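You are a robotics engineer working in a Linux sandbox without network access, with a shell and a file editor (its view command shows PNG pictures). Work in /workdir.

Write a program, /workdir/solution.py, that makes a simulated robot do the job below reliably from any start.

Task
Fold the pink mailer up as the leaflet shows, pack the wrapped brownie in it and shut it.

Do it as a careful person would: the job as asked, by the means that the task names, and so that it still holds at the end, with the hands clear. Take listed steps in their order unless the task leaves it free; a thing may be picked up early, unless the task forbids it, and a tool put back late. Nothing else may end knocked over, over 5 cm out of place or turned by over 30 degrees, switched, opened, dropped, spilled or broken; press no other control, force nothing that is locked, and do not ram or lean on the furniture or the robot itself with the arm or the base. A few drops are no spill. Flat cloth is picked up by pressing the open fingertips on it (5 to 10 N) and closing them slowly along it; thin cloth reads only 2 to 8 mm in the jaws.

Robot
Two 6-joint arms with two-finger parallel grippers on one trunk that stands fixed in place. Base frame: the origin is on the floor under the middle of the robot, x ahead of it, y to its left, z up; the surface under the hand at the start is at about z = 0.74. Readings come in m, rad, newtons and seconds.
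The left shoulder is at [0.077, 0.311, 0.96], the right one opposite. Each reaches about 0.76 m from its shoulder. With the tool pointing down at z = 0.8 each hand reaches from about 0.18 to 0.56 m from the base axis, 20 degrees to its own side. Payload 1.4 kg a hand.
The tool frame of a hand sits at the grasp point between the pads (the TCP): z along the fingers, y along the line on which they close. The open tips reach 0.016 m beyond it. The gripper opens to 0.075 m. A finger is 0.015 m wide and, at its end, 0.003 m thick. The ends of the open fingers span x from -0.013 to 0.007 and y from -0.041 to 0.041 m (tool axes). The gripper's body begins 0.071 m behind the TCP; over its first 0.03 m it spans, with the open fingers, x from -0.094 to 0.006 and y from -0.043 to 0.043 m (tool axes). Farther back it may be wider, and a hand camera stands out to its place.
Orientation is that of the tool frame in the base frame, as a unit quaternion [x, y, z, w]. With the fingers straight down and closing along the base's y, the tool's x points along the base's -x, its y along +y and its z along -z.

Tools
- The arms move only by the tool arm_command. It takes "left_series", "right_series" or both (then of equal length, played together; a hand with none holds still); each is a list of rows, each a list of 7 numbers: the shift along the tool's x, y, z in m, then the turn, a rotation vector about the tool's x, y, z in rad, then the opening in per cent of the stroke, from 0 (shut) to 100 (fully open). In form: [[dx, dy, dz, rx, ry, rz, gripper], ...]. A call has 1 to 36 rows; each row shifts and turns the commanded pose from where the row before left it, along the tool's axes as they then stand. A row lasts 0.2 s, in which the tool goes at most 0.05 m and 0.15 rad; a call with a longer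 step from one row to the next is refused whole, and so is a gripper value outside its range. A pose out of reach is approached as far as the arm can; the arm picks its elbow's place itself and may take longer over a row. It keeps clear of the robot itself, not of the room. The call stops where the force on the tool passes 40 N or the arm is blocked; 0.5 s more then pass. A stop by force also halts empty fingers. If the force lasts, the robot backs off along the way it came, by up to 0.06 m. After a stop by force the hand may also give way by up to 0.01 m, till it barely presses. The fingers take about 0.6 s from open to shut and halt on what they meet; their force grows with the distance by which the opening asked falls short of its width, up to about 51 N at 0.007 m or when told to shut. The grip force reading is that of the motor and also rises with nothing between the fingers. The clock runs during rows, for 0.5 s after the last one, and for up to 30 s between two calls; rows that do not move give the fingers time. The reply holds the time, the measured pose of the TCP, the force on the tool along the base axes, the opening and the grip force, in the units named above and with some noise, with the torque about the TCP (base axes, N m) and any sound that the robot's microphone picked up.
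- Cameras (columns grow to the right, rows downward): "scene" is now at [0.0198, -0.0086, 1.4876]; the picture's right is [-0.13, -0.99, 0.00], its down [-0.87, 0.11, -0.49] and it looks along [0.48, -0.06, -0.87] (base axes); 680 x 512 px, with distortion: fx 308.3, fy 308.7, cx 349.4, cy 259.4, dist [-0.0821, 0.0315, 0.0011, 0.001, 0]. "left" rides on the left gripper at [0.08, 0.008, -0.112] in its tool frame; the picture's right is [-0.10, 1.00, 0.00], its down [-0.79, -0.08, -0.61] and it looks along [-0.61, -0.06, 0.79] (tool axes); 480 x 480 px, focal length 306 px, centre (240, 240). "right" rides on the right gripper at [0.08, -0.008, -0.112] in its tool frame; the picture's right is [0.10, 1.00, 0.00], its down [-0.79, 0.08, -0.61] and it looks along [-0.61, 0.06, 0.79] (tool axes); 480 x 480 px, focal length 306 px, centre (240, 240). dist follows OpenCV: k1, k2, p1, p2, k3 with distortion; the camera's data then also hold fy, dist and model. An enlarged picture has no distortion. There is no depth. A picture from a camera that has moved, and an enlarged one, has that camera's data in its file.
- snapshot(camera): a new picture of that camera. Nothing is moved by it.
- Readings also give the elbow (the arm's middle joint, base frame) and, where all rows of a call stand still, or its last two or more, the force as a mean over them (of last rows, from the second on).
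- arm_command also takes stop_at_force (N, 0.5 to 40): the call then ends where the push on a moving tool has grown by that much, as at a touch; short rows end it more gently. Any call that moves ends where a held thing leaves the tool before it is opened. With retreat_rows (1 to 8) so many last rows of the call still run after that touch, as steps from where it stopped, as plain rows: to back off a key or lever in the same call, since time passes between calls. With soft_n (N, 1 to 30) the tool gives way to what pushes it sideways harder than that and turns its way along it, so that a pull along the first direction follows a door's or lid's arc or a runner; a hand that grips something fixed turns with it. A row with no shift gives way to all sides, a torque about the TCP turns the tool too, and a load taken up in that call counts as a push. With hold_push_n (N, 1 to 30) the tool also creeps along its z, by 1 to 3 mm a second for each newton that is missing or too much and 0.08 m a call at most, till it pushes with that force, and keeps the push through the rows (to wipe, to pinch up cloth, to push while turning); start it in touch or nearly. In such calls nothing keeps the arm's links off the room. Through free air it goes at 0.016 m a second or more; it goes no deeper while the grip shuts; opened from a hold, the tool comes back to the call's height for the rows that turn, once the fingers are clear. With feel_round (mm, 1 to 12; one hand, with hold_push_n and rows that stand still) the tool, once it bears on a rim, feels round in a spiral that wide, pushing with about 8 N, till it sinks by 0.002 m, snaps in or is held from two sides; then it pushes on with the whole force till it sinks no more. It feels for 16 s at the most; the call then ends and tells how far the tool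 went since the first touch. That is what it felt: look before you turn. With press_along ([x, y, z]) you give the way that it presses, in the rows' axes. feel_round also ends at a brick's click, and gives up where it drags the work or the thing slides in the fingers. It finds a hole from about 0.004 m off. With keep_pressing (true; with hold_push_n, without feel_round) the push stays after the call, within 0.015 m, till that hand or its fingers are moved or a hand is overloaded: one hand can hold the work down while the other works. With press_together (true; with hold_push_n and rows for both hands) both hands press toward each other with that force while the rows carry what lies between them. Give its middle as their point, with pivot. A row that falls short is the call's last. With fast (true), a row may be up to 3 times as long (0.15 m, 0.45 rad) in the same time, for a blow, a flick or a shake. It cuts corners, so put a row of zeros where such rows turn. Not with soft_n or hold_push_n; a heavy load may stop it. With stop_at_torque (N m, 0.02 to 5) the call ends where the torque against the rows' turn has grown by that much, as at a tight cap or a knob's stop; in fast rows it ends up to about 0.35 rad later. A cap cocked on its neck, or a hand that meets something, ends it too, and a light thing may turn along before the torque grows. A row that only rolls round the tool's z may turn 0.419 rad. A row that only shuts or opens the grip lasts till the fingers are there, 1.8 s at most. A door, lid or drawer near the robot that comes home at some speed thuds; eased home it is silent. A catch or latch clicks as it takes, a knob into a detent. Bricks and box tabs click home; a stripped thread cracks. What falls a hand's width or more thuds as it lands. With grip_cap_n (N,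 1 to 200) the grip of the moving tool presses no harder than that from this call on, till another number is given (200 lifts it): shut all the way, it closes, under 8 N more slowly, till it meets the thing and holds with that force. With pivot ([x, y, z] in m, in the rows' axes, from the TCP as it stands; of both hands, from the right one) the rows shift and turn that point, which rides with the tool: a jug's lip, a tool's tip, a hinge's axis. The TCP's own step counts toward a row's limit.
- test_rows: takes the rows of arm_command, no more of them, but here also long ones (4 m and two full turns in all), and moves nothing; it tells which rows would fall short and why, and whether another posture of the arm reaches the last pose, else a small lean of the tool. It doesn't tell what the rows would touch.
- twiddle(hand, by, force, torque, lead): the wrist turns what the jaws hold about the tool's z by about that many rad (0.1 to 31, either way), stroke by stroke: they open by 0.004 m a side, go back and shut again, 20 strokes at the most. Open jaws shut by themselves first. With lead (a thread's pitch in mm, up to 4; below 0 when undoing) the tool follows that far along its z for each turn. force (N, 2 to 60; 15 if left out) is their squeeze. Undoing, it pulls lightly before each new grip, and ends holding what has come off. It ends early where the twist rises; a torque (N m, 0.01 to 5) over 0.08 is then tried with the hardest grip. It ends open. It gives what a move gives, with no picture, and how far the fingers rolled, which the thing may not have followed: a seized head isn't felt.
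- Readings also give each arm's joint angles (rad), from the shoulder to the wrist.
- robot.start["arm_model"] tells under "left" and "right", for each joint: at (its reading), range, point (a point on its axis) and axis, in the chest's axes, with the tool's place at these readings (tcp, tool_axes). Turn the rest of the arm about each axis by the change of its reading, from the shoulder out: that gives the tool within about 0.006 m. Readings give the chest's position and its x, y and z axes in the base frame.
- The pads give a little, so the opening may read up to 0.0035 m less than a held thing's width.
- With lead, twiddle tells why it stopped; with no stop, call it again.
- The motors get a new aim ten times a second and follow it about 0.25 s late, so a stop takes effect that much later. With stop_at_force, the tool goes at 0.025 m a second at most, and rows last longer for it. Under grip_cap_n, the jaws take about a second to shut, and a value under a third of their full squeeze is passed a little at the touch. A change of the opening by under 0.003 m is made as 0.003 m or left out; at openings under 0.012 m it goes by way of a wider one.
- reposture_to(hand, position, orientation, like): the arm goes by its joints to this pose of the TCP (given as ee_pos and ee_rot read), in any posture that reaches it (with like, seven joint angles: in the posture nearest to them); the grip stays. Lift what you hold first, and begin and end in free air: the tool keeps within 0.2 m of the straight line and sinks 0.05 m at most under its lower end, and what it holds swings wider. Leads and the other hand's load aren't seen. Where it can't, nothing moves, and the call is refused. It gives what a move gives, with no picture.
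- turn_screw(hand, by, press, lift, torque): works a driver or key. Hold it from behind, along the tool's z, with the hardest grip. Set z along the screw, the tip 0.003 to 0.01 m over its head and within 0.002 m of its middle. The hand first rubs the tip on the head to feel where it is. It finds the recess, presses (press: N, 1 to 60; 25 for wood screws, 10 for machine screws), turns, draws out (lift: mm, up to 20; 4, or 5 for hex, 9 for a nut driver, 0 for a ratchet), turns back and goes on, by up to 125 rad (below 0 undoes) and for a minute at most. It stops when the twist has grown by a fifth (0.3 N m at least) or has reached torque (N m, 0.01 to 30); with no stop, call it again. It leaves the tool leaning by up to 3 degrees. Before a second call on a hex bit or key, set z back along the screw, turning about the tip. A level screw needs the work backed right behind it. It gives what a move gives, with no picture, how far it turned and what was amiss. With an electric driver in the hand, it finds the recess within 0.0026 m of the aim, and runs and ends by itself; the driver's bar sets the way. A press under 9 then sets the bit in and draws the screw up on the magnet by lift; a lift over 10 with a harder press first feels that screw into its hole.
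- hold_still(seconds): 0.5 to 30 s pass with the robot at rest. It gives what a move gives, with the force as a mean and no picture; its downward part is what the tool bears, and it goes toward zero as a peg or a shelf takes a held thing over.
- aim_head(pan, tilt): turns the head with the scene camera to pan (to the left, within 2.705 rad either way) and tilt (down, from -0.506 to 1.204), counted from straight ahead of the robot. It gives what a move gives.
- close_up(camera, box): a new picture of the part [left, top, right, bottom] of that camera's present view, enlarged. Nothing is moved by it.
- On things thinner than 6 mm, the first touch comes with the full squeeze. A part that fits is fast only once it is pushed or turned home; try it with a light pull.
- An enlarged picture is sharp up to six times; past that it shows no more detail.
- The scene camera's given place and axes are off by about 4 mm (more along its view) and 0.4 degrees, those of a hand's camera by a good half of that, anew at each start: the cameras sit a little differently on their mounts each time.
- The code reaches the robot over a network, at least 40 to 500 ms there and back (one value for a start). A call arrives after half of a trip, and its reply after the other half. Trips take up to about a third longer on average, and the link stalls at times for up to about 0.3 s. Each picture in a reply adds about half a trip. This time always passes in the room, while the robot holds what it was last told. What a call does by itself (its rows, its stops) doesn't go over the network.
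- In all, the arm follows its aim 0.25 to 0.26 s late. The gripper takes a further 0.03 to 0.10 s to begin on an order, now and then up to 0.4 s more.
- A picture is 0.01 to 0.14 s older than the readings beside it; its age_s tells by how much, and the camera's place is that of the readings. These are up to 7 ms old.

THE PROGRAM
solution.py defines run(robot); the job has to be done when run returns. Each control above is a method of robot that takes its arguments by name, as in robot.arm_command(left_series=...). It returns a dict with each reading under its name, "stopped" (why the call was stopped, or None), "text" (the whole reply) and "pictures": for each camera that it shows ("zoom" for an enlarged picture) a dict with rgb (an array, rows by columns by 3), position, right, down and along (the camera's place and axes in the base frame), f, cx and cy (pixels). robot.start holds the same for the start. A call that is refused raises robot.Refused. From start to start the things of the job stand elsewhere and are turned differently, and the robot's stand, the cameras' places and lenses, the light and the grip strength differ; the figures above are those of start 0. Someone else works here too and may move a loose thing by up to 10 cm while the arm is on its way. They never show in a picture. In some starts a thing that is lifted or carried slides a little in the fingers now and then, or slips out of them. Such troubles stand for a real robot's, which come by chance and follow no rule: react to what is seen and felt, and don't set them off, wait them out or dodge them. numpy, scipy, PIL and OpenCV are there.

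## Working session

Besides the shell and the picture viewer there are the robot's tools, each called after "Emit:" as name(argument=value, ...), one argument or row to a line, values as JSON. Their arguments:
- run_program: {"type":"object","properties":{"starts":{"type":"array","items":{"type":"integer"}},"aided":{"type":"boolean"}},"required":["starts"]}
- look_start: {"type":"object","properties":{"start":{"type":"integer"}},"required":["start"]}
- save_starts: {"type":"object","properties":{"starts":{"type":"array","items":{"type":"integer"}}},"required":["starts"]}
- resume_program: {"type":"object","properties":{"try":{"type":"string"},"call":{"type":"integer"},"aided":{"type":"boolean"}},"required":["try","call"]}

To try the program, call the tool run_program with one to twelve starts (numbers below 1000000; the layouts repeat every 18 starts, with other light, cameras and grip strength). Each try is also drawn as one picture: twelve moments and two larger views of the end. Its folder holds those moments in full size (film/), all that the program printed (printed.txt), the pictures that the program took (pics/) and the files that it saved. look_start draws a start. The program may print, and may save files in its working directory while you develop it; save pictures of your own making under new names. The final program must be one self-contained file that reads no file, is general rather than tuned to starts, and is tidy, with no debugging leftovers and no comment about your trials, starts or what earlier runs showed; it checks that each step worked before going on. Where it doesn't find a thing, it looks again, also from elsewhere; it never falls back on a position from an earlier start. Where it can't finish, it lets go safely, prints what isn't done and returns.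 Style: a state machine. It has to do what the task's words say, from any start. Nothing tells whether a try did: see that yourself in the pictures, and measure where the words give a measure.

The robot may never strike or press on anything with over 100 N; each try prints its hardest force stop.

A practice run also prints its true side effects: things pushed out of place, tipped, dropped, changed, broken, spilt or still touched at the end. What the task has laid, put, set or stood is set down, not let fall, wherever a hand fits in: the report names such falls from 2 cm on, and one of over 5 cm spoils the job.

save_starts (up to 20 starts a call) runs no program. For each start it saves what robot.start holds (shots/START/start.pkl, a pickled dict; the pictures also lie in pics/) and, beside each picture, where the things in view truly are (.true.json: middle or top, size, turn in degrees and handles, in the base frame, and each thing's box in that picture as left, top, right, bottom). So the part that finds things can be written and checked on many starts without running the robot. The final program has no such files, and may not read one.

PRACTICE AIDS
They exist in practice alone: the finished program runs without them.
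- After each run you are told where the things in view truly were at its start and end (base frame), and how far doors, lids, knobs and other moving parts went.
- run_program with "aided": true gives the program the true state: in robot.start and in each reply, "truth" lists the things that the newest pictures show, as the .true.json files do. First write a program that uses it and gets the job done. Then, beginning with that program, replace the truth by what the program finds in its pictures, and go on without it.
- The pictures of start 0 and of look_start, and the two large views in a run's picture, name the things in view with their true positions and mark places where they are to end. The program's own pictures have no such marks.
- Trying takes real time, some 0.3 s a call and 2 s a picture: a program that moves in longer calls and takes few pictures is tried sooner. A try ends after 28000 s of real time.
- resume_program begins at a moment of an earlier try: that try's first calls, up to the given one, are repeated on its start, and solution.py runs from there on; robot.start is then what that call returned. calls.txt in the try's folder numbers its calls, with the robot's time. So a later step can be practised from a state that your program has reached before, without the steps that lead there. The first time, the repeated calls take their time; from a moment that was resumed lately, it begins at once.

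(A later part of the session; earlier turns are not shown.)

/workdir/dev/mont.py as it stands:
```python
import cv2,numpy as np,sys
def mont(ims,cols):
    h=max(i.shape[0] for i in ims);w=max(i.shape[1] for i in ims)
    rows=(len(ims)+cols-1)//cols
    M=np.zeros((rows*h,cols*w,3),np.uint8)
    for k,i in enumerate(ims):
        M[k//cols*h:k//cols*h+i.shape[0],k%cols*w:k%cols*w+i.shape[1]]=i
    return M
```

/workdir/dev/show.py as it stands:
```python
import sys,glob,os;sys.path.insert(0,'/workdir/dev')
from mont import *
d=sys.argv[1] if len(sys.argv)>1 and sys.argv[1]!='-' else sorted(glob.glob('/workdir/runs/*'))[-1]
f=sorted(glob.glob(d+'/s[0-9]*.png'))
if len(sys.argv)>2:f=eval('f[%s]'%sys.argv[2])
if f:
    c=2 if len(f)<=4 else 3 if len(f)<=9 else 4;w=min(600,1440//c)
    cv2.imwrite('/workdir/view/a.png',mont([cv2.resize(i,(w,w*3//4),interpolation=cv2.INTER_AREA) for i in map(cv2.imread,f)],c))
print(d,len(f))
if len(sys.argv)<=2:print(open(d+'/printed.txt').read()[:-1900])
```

Emit:
resume_program(
  try="045_start5",
  call=244,
  aided=true,
)

```text
start 5: the program ran to its end; ended at 690 s after 28 calls; force stops 0; side effects: mailer lid is still touched; mailer left dust is still touched; wrapped brownie was let fall 2 cm into its place; picture: runs/046_start5/film.png
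truly, at the start (base frame, m): pink mailer middle [0.341, 0.004, 0.741], turned -85.0 degrees; wrapped brownie middle [0.446, -0.252, 0.754], turned -179.0 degrees; pink mailer inside top [0.345, 0.005, 0.743], turned -85.0 degrees; pink mailer left outer wall middle [0.33, 0.121, 0.741], turned to -0.0 degrees (shut 90.0, open 0.0); pink mailer left wall top middle [0.327, 0.153, 0.741], turned to 0.0 degrees (shut 90.0, open 0.0); pink mailer left front ear middle [0.247, 0.106, 0.741], turned to -0.0 degrees (shut 90.0, open 0.0); pink mailer left inner wall middle [0.324, 0.185, 0.741], turned to 0.0 degrees (shut 90.0, open 0.0); pink mailer left back ear middle [0.415, 0.121, 0.741], turned to 0.0 degrees (shut 90.0, open 0.0); pink mailer front wall middle [0.256, -0.003, 0.741], turned to 0.0 degrees (shut 90.0, open 0.0); pink mailer back wall middle [0.426, 0.012, 0.741], turned to -0.0 degrees (shut 90.0, open 0.0); pink mailer left lid wing middle [0.501, 0.117, 0.741], turned to 0.0 degrees (shut 90.0, open 0.0); pink mailer lid middle [0.509, 0.02, 0.741], turned to -0.0 degrees (shut 90.0, open 0.0); pink mailer right outer wall middle [0.351, -0.113, 0.741], turned to -0.0 degrees (shut 90.0, open 0.0); pink mailer right front ear middle [0.267, -0.113, 0.741], turned to -0.0 degrees (shut 90.0, open 0.0); pink mailer right back ear middle [0.434, -0.098, 0.741], turned to 0.0 degrees (shut 90.0, open 0.0); pink mailer right wall top middle [0.354, -0.145, 0.741], turned to 0.0 degrees (shut 90.0, open 0.0)
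truly, at the end (base frame, m): pink mailer middle [0.4, 0.001, 0.741], turned -82.0 degrees; wrapped brownie middle [0.416, 0.014, 0.757], turned -83.0 degrees; pink mailer inside top [0.404, 0.002, 0.743], turned -82.0 degrees; pink mailer left lid wing middle [0.445, 0.064, 0.855], turned to 172.0 degrees (shut 90.0, open 0.0); pink mailer lid middle [0.455, 0.009, 0.854], turned to 0.0 degrees (shut 90.0, open 0.0); pink mailer left wall top middle [0.389, 0.086, 0.8], turned to 80.4 degrees (shut 90.0, open 0.0); pink mailer tuck flap middle [0.455, 0.009, 0.935], turned to -0.6 degrees (shut 90.0, open 0.0); pink mailer left back ear middle [0.42, 0.09, 0.769], turned to 89.5 degrees (shut 90.0, open 0.0); pink mailer right lid wing middle [0.444, -0.066, 0.855], turned to 103.4 degrees (shut 90.0, open 0.0); pink mailer left inner wall middle [0.389, 0.082, 0.772], turned to 98.8 degrees (shut 90.0, open 0.0); pink mailer back wall middle [0.456, 0.009, 0.771], turned to 90.2 degrees (shut 90.0, open 0.0); pink mailer left outer wall middle [0.388, 0.089, 0.771], turned to 89.6 degrees (shut 90.0, open 0.0); pink mailer right wall top middle [0.411, -0.083, 0.801], turned to 69.8 degrees (shut 90.0, open 0.0); pink mailer left front ear middle [0.356, 0.081, 0.77], turned to 89.5 degrees (shut 90.0, open 0.0); pink mailer right outer wall middle [0.411, -0.086, 0.771], turned to 89.6 degrees (shut 90.0, open 0.0); pink mailer right inner wall middle [0.41, -0.078, 0.773], turned to 106.3 degrees (shut 90.0, open 0.0)
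truly, parts that move: pink mailer left outer wall turns from 90 (shut) to 0 (open) degrees: -0 at the start, -0 to 90.4 on the way, 89.6 at the end; pink mailer left wall top turns from 90 (shut) to 0 (open) degrees: 0 at the start, 0 to 81.1 on the way, 80.4 at the end; pink mailer left front ear turns from 90 (shut) to 0 (open) degrees: -0 at the start, -0 to 89.5 on the way, 89.5 at the end; pink mailer left inner wall turns from 90 (shut) to 0 (open) degrees: 0 at the start, 0 to 100.2 on the way, 98.8 at the end; pink mailer left back ear turns from 90 (shut) to 0 (open) degrees: 0 at the start, 0 to 89.5 on the way, 89.5 at the end; pink mailer front wall turns from 90 (shut) to 0 (open) degrees: 0 at the start, 0 to 88.2 on the way, 88.2 at the end; pink mailer back wall turns from 90 (shut) to 0 (open) degrees: -0 at the start, -0 to 91.3 on the way, 90.2 at the end; pink mailer left lid wing turns from 90 (shut) to 0 (open) degrees: 0 at the start, -2 to 172 on the way, 172 at the end
restored /workdir/state/sides_244_616.7_242955682.pkl 0.0130
free 246 box [0.397, 0.0, 0.741] -85.0 0 | front=88.2 back=91.0 RFE=89.5 RBE=89.5 RO=89.8 RT=69.7 RI=108.3 LFE=89.9? LBE=90.0? LW=-1.9 LO=89.6 LT=80.4 LI=98.8?
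[[ 1.   0.1  0. ]
 [-0.1  1.   0. ]
 [ 0.  -0.   1. ]]
gap 0.0521
   >> 251 ['the right forearm leant on something, up to 10 N']
   >> 252 ['the right forearm leant on something, up to 5 N']
{'name': 'wrapped brownie', 'centre': [0.414, 0.011, 0.757], 'size': [0.105, 0.052, 0.028], 'yaw': -86.0, 'tilt': 0, 'foot_top_z': [0.743, 0.771], 'n': 252}
in 252 box [0.397, 0.0, 0.741] -85.0 0 | 
== ckpt packed call 253 t 646.2
lid 256 l [-48.8  58.  115.6] miss [1.2 1.5 0.6] F [ 5.8 -0.2  0.6] g2.2 box [0.398, 0.0, 0.742] -85.0 0 | 
wing 260 [ 82.7  19.7 117.5] miss [4.2 0.1 2.6] g49.7  RW=88.6
wing 261 [ 50.6  39.2 117. ] miss [ 5.2 -2.9  1.9] g20.9  RW=146.9
squeezed 262 r [ 50.7  54.7 116.8] miss [5.2 2.2 1.8] F [-8.  -2.7  1.6] g5.9 box [0.398, 0.003, 0.742] -85.0 0 | RW=172.0
wing 267 [-76.2  16.  116.6] miss [ 2.7 -3.3  1.3] g50.2  RI=106.7 LW=106.8
wing 268 [-49.8  47.7 114.8] miss [-4.4  1.8 -0.2] g13.2  LW=165.6
squeezed 269 l [-49.4  55.4 114.6] miss [-3.9  2.9 -0.4] F [-6.8  4.   2.5] g7.3 box [0.399, 0.007, 0.741] -85.0 0 | LW=172.0
unwing 271 box [0.4, 0.001, 0.741] -83.0 0 | RW=103.4
== ckpt wings call 272 t 689.1
```

```bash
cd /workdir; python3 dev/show.py - :
```

```text
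/workdir/runs/046_start5 4
```

View /workdir/view/a.png

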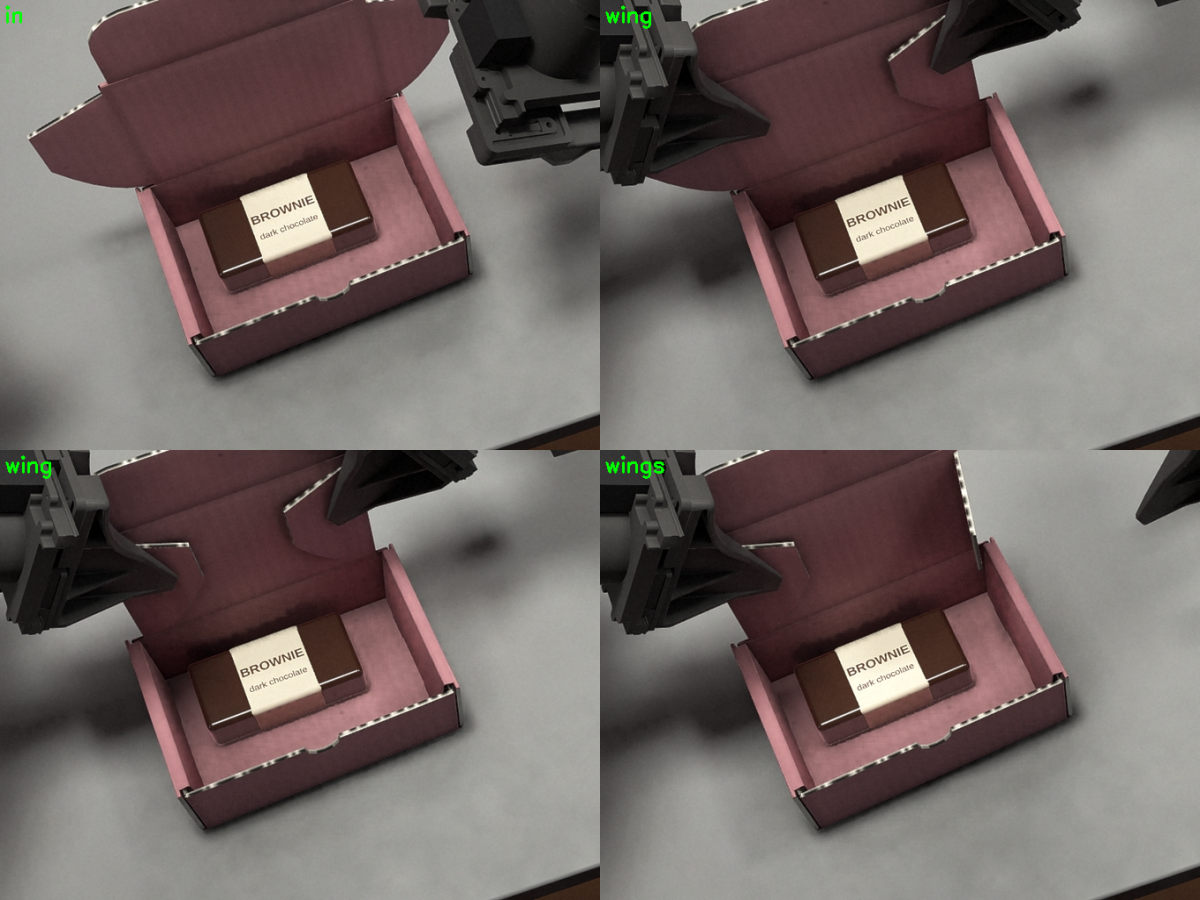

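```bash
cd /workdir && wc -l src/*.py dev/*.py && cat src/a_base.py src/b_arm.py
```

```text
   78 src/a_base.py
  242 src/b_arm.py
   27 src/c_see.py
  186 src/d_mailer.py
   19 dev/cal0.py
   45 dev/cal1.py
   85 dev/chk.py
   46 dev/dry.py
    8 dev/e.py
   24 dev/e_front.py
  169 dev/exp_base.py
   11 dev/film.py
   10 dev/fr.py
   42 dev/geo.py
   53 dev/hook.py
   17 dev/ident.py
   39 dev/ident2.py
   44 dev/kin.py
    3 dev/lib.py
   28 dev/lib0.py
    8 dev/mont.py
   30 dev/opt.py
   10 dev/show.py
    7 dev/t.py
   22 dev/tips.py
   43 dev/vis0.py
 1296 total
import itertools
import re

import cv2
import numpy as np
from scipy.optimize import least_squares
from scipy.spatial.transform import Rotation

MM = 0.001
DEG = np.pi / 180
X, Y, Z = np.eye(3)


class Trouble(Exception):
    """A step cannot be finished."""


# ---------------------------------------------------------------- geometry

def unit(v):
    v = np.asarray(v, float)
    return v / np.linalg.norm(v)


def rot(v):
    return cv2.Rodrigues(np.asarray(v, float))[0]


def rotvec(R):
    return Rotation.from_matrix(R).as_rotvec()


def pose(p=(0, 0, 0), R=None):
    T = np.eye(4)
    T[:3, 3] = p
    if R is not None:
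        T[:3, :3] = R
    return T


def pose6(x):
    return pose(x[:3], rot(x[3:]))


def inv(T):
    return pose(-T[:3, :3].T @ T[:3, 3], T[:3, :3].T)


def apply(T, p):
    return np.asarray(p, float) @ T[:3, :3].T + T[:3, 3]


def shifted(T, d):
    return pose(T[:3, 3] + d, T[:3, :3])


def turn_about(point, v):
    R = rot(v)
    return pose(point - R @ point, R)


def gap6(A, B):
    """Shift and turn that lead from pose A to pose B."""
    return np.r_[B[:3, 3] - A[:3, 3], rotvec(B[:3, :3] @ A[:3, :3].T)]


def blend(A, B, t):
    d = gap6(A, B) * t
    return pose(A[:3, 3] + d[:3], rot(d[3:]) @ A[:3, :3])


def facing(z, x):
    """Rotation with the fingers along z and the camera's side towards x."""
    z = unit(z)
    x = unit(np.asarray(x, float) - z * np.dot(x, z))
    return np.c_[x, np.cross(z, x), z]


# -------------------------------------------------------------------- arms

JOINTS = [0, 1, 3, 4, 5, 6]
STIFFNESS = np.array([80, 80, 80, 10, 10, 10.0])      # N m / rad
DRAG = [[0.009, 0.006, 0.017, 0.017, 0.020, 0.016],   # rad that friction holds a joint back, moving up
        [0.004, 0.013, 0.019, 0.022, 0.019, 0.013]]   # and down
STROKE = 0.075
TIP = np.array([0.0, 0.0, 0.016])                     # middle of the fingers' ends, from the TCP
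TIP_CORNER = np.array([0.0045, 0.0397, 0.0157])       # what the hand camera sees of an open finger's end
# Expected size of each calibration term: base, joint zeros, camera mount, gear play, sag.
CALIBRATION_SPREAD = np.r_[[0.01] * 3, [0.02] * 3, [0.06] * 6, [0.004] * 3, [0.01] * 3, [0.002] * 6, [0.1] * 6]


class Chain:
    """The arm's kinematics as the motors know them."""

    def __init__(self, model, chest):
        self.at = np.array(model["at"])[JOINTS]
        self.low, self.high = np.array(model["range"])[JOINTS].T
        self.point = np.array(model["point"])[JOINTS] + chest
        self.axis = np.array([unit(model["axis"][j]) for j in JOINTS])
        axes = Rotation.from_matrix(np.array(model["tool_axes"]).T).as_matrix()
        self.tool = pose(np.array(model["tcp"]) + chest, axes)

    def forward(self, q):
        """Tool pose, joint axes and joint points."""
        R, t = np.eye(3), np.zeros(3)
        axes, points = np.empty((6, 3)), np.empty((6, 3))
        for j in range(6):
            axes[j], points[j] = R @ self.axis[j], R @ self.point[j] + t
            R = R @ rot(self.axis[j] * (q[j] - self.at[j]))
            t = points[j] - R @ self.point[j]
        return pose(t, R) @ self.tool, axes, points

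    def jacobian(self, q, at=(0, 0, 0)):
        T, axes, points = self.forward(q)
        return np.vstack([np.cross(axes, apply(T, at) - points).T, axes.T])

    def weight_torque(self, q):
        T, axes, points = self.forward(q)
        moment = np.cross(apply(T, [-0.04, 0, -0.12]) - points, -8 * Z)
        moment[:3] += np.cross((points[2] + points[3]) / 2 - points[:3], -15 * Z)
        moment[:2] += np.cross((points[2] - points[1]) / 2, -15 * Z)
        return (axes * moment).sum(1)


class Arm:
    """One arm: where its fingertips truly are, and what to command to get them somewhere."""

    def __init__(self, name, start):
        self.name = name
        self.side = 1 if name == "right" else -1
        self.chain = Chain(start["arm_model"][name], start["chest position"])
        self.aim = self.read_pose(start)
        self.mount = inv(self.aim) @ Picture(start["pictures"][name]).pose
        self.grip = 100.0
        self.way = np.zeros(6)                        # the way each joint last moved
        self.push = np.zeros(3)
        self.adrift = False
        self.drag = np.array(DRAG)
        self.terms = np.zeros(len(CALIBRATION_SPREAD))
        self.tip_from_camera = inv(self.mount) @ pose(TIP)
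        self.update(start)
        self.goal = self.tip

    def read_pose(self, reply):
        return pose(reply[self.name + "_ee_pos"], Rotation.from_quat(reply[self.name + "_ee_rot"]).as_matrix())

    def refine(self, q, T, trust):
        """Joint angles near q that agree with the tool pose T."""
        weight = np.array([1, 1, 1, 0.15, 0.15, 0.15]) * trust
        A = self.chain.jacobian(q) * weight[:, None]
        self.q = q + np.linalg.solve(A.T @ A + np.eye(6), A.T @ (gap6(self.chain.forward(q)[0], T) * weight))

    def learn(self):
        """After a move through free air, correct the friction of the joints that moved."""
        short = (self.planned - self.q) * self.way
        for j in np.nonzero((self.travel > 0.015) & (np.abs(short) < 0.02))[0]:
            self.drag[int(self.way[j] < 0), j] += 0.2 * (short[j] - 0.001)

    def update(self, reply):
        self.refine(np.array(reply[self.name + "_joint angles"])[JOINTS], self.read_pose(reply), 3)
        self.gap = reply[self.name + "_finger_gap"]
        self.force = np.array(reply[self.name + "_force"])

    def camera_at(self, q, way, terms=None):
        t = self.terms if terms is None else terms
        sag = t[24:30] * self.chain.weight_torque(q) / STIFFNESS
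        T = self.chain.forward(q + t[6:12] + (t[18:24] - 0.0025) * way + sag)[0]
        base = shifted(turn_about(self.chain.point[0], t[3:6]), t[:3])
        return base @ T @ pose6(t[12:18]) @ self.mount

    def tip_at(self, q, way):
        return self.camera_at(q, way) @ self.tip_from_camera

    @property
    def camera(self):
        return self.camera_at(self.q, self.way)

    @property
    def tip(self):
        return self.tip_at(self.q, self.way)

    def solve(self, T, q=None):
        """Joint readings that put the fingertips at T, or None if T is out of reach."""
        q = self.chain.at if q is None else q
        weight = np.array([1, 1, 1, 0.2, 0.2, 0.2])
        for _ in range(50):
            miss = gap6(self.tip_at(q, 0), T) * weight
            if np.abs(miss).max() < 5e-5:
                return q
            A = self.chain.jacobian(q, TIP) * weight[:, None]
            step = np.linalg.solve(A.T @ A + 1e-5 * np.eye(6), A.T @ miss)
            q = np.clip(q + step * min(1, 0.4 / np.abs(step).max()), self.chain.low + 0.06, self.chain.high - 0.06)
        return None

    def friction(self, q, way):
        """How far the command has to lead each joint to keep it moving that way."""
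        lead = np.where(way > 0, self.drag[0], self.drag[1])
        lead[1] += 0.0023 * abs(self.chain.weight_torque(q)[1])
        return lead * way

    def plan(self, steps):
        """Motor aims and grips, row by row, for a list of Steps."""
        rows, way = [], self.way
        reached = turned = q = self.planned if self.push.any() else self.q
        T, push = self.goal, self.push
        for step in steps:
            end = T if step.pose is None else step.pose
            grip = self.grip if step.grip is None else step.grip
            d = gap6(T, end)
            n = max(step.rows, int(np.ceil(max(np.linalg.norm(d[:3]), 0.17 * np.linalg.norm(d[3:])) / step.pace)))
            for k in range(1, n + 1):
                q = self.solve(blend(T, end, k / n), q)
                if q is None:
                    raise Trouble(f"the {self.name} hand cannot reach {np.round(end[:3, 3], 3)}")
                need = q - (self.terms[18:24] - 0.0025) * way - reached
                moving = np.abs(need) > 0.002
                new_way = np.where(moving, np.sign(need), way)
                if k == 1 and (new_way != way).any():
                    rows.append((self.motor_aim(reached, new_way, push), self.grip))
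                turned, way = np.where(new_way != way, reached, turned), new_way
                reached = np.where(moving, q - (self.terms[18:24] - 0.0025) * way, reached)
                force = push + (step.push - push) * k / n
                rows.append((self.motor_aim(reached, way, force), self.grip + (grip - self.grip) * k / n))
            T, push, self.grip = end, step.push, grip
        self.goal, self.push, self.way = T, push, way
        self.planned, self.travel = reached, np.abs(reached - turned)
        return rows

    def motor_aim(self, q, way, force):
        lean = self.chain.jacobian(q, TIP)[:3].T @ force / STIFFNESS
        return self.chain.forward(np.clip(q + self.friction(q, way) + lean, self.chain.low, self.chain.high))[0]

    def calibrate(self, views):
        """Fit the arm's errors to (joints, ways, true camera pose) triples."""
        weight = np.r_[[1 / 0.0006] * 3, [1 / 0.003] * 3]

        def misses(x):
            gaps = [gap6(self.camera_at(q, way, x * CALIBRATION_SPREAD), T) * weight for q, way, T in views]
            return np.r_[np.concatenate(gaps), x]

        fit = least_squares(misses, self.terms / CALIBRATION_SPREAD, loss="soft_l1", f_scale=2, max_nfev=15)
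        self.terms = fit.x * CALIBRATION_SPREAD
        self.goal = self.tip
        return fit.fun[:6 * len(views)].reshape(-1, 6) / weight


class Step:
    """A straight piece of a hand's path: end pose, metres a row, opening, and force to bear on the work."""

    def __init__(self, pose=None, pace=0.02, grip=None, push=(0, 0, 0), rows=1):
        self.pose, self.pace, self.grip, self.push, self.rows = pose, pace, grip, np.array(push, float), rows


class Hands:
    """Both arms behind the robot's arm_command."""

    def __init__(self, robot):
        self.robot = robot
        self.left, self.right = Arm("left", robot.start), Arm("right", robot.start)
        self.both = (self.left, self.right)
        self.reply = robot.start

    def take(self, reply):
        self.reply = reply
        for arm in self.both:
            arm.update(reply)

    def move(self, paths, **options):
        """Play {arm: [Step, ...]} together."""
        plans = {arm: arm.plan(steps) for arm, steps in paths.items()}
        count = max(map(len, plans.values()))
        todo = [{arm: rows[min(k, len(rows) - 1)] for arm, rows in plans.items()} for k in range(count)]
        while todo:
            series, source = {arm.name + "_series": [] for arm in todo[0]}, []
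            for k, ends in enumerate(todo):
                gaps = [gap6(arm.aim, T) for arm, (T, _) in ends.items()]
                parts = 1 + int(max(max(np.linalg.norm(d[:3]) / 0.049, np.linalg.norm(d[3:]) / 0.148) for d in gaps))
                if len(source) + parts > 36:
                    break
                source += [k] * parts
                for (arm, (T, grip)), left_over in itertools.product(ends.items(), range(parts, 0, -1)):
                    aim = blend(arm.aim, T, 1 / left_over)
                    step, arm.aim = inv(arm.aim) @ aim, aim
                    series[arm.name + "_series"].append(np.r_[step[:3, 3], rotvec(step[:3, :3]), np.clip(grip, 0, 100)].tolist())
            self.take(self.robot.arm_command(**series, **options))
            stop = self.reply["stopped"]
            if stop:
                holding = {arm: (arm.aim, arm.grip) for arm in self.both if arm not in plans and arm.push.any()}
                for arm in self.both:
                    arm.aim, arm.adrift = arm.read_pose(self.reply), True
                if "left the tool" not in stop:
                    raise Trouble("the arms were " + stop)
                row = source[int(re.search(r"row (\d+)", stop)[1]) - 1]
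                todo = [{**ends, **holding} for ends in todo[min(row + 1, len(todo) - 1):]]
                continue
            if "out of reach" in self.reply["text"]:
                raise Trouble("a pose was out of reach")
            todo = todo[source[-1] + 1:]

    def anchor(self, arm):
        """In free air, tell the arm its aim outright, which a stop may have shifted."""
        self.take(self.robot.reposture_to(hand=arm.name, position=arm.aim[:3, 3].tolist(), like=self.reply[arm.name + "_joint angles"],
                                          orientation=Rotation.from_matrix(arm.aim[:3, :3]).as_quat().tolist()))
        arm.adrift = False

    def glide(self, paths):
        """Move through free air, come to rest, and learn from where the arms end."""
        self.move({arm: steps + [Step(push=steps[-1].push, rows=2)] for arm, steps in paths.items()})
        for arm in paths:
            arm.learn()

    def place(self, paths, within=0.001):
        """Glide, then correct until the fingertips are where they should be."""
        self.glide(paths)
        for _ in range(3):
            off = [arm for arm in paths if np.linalg.norm(arm.tip[:3, 3] - arm.goal[:3, 3]) > within]
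            if off:
                self.move({arm: [Step(rows=2)] for arm in off})
```

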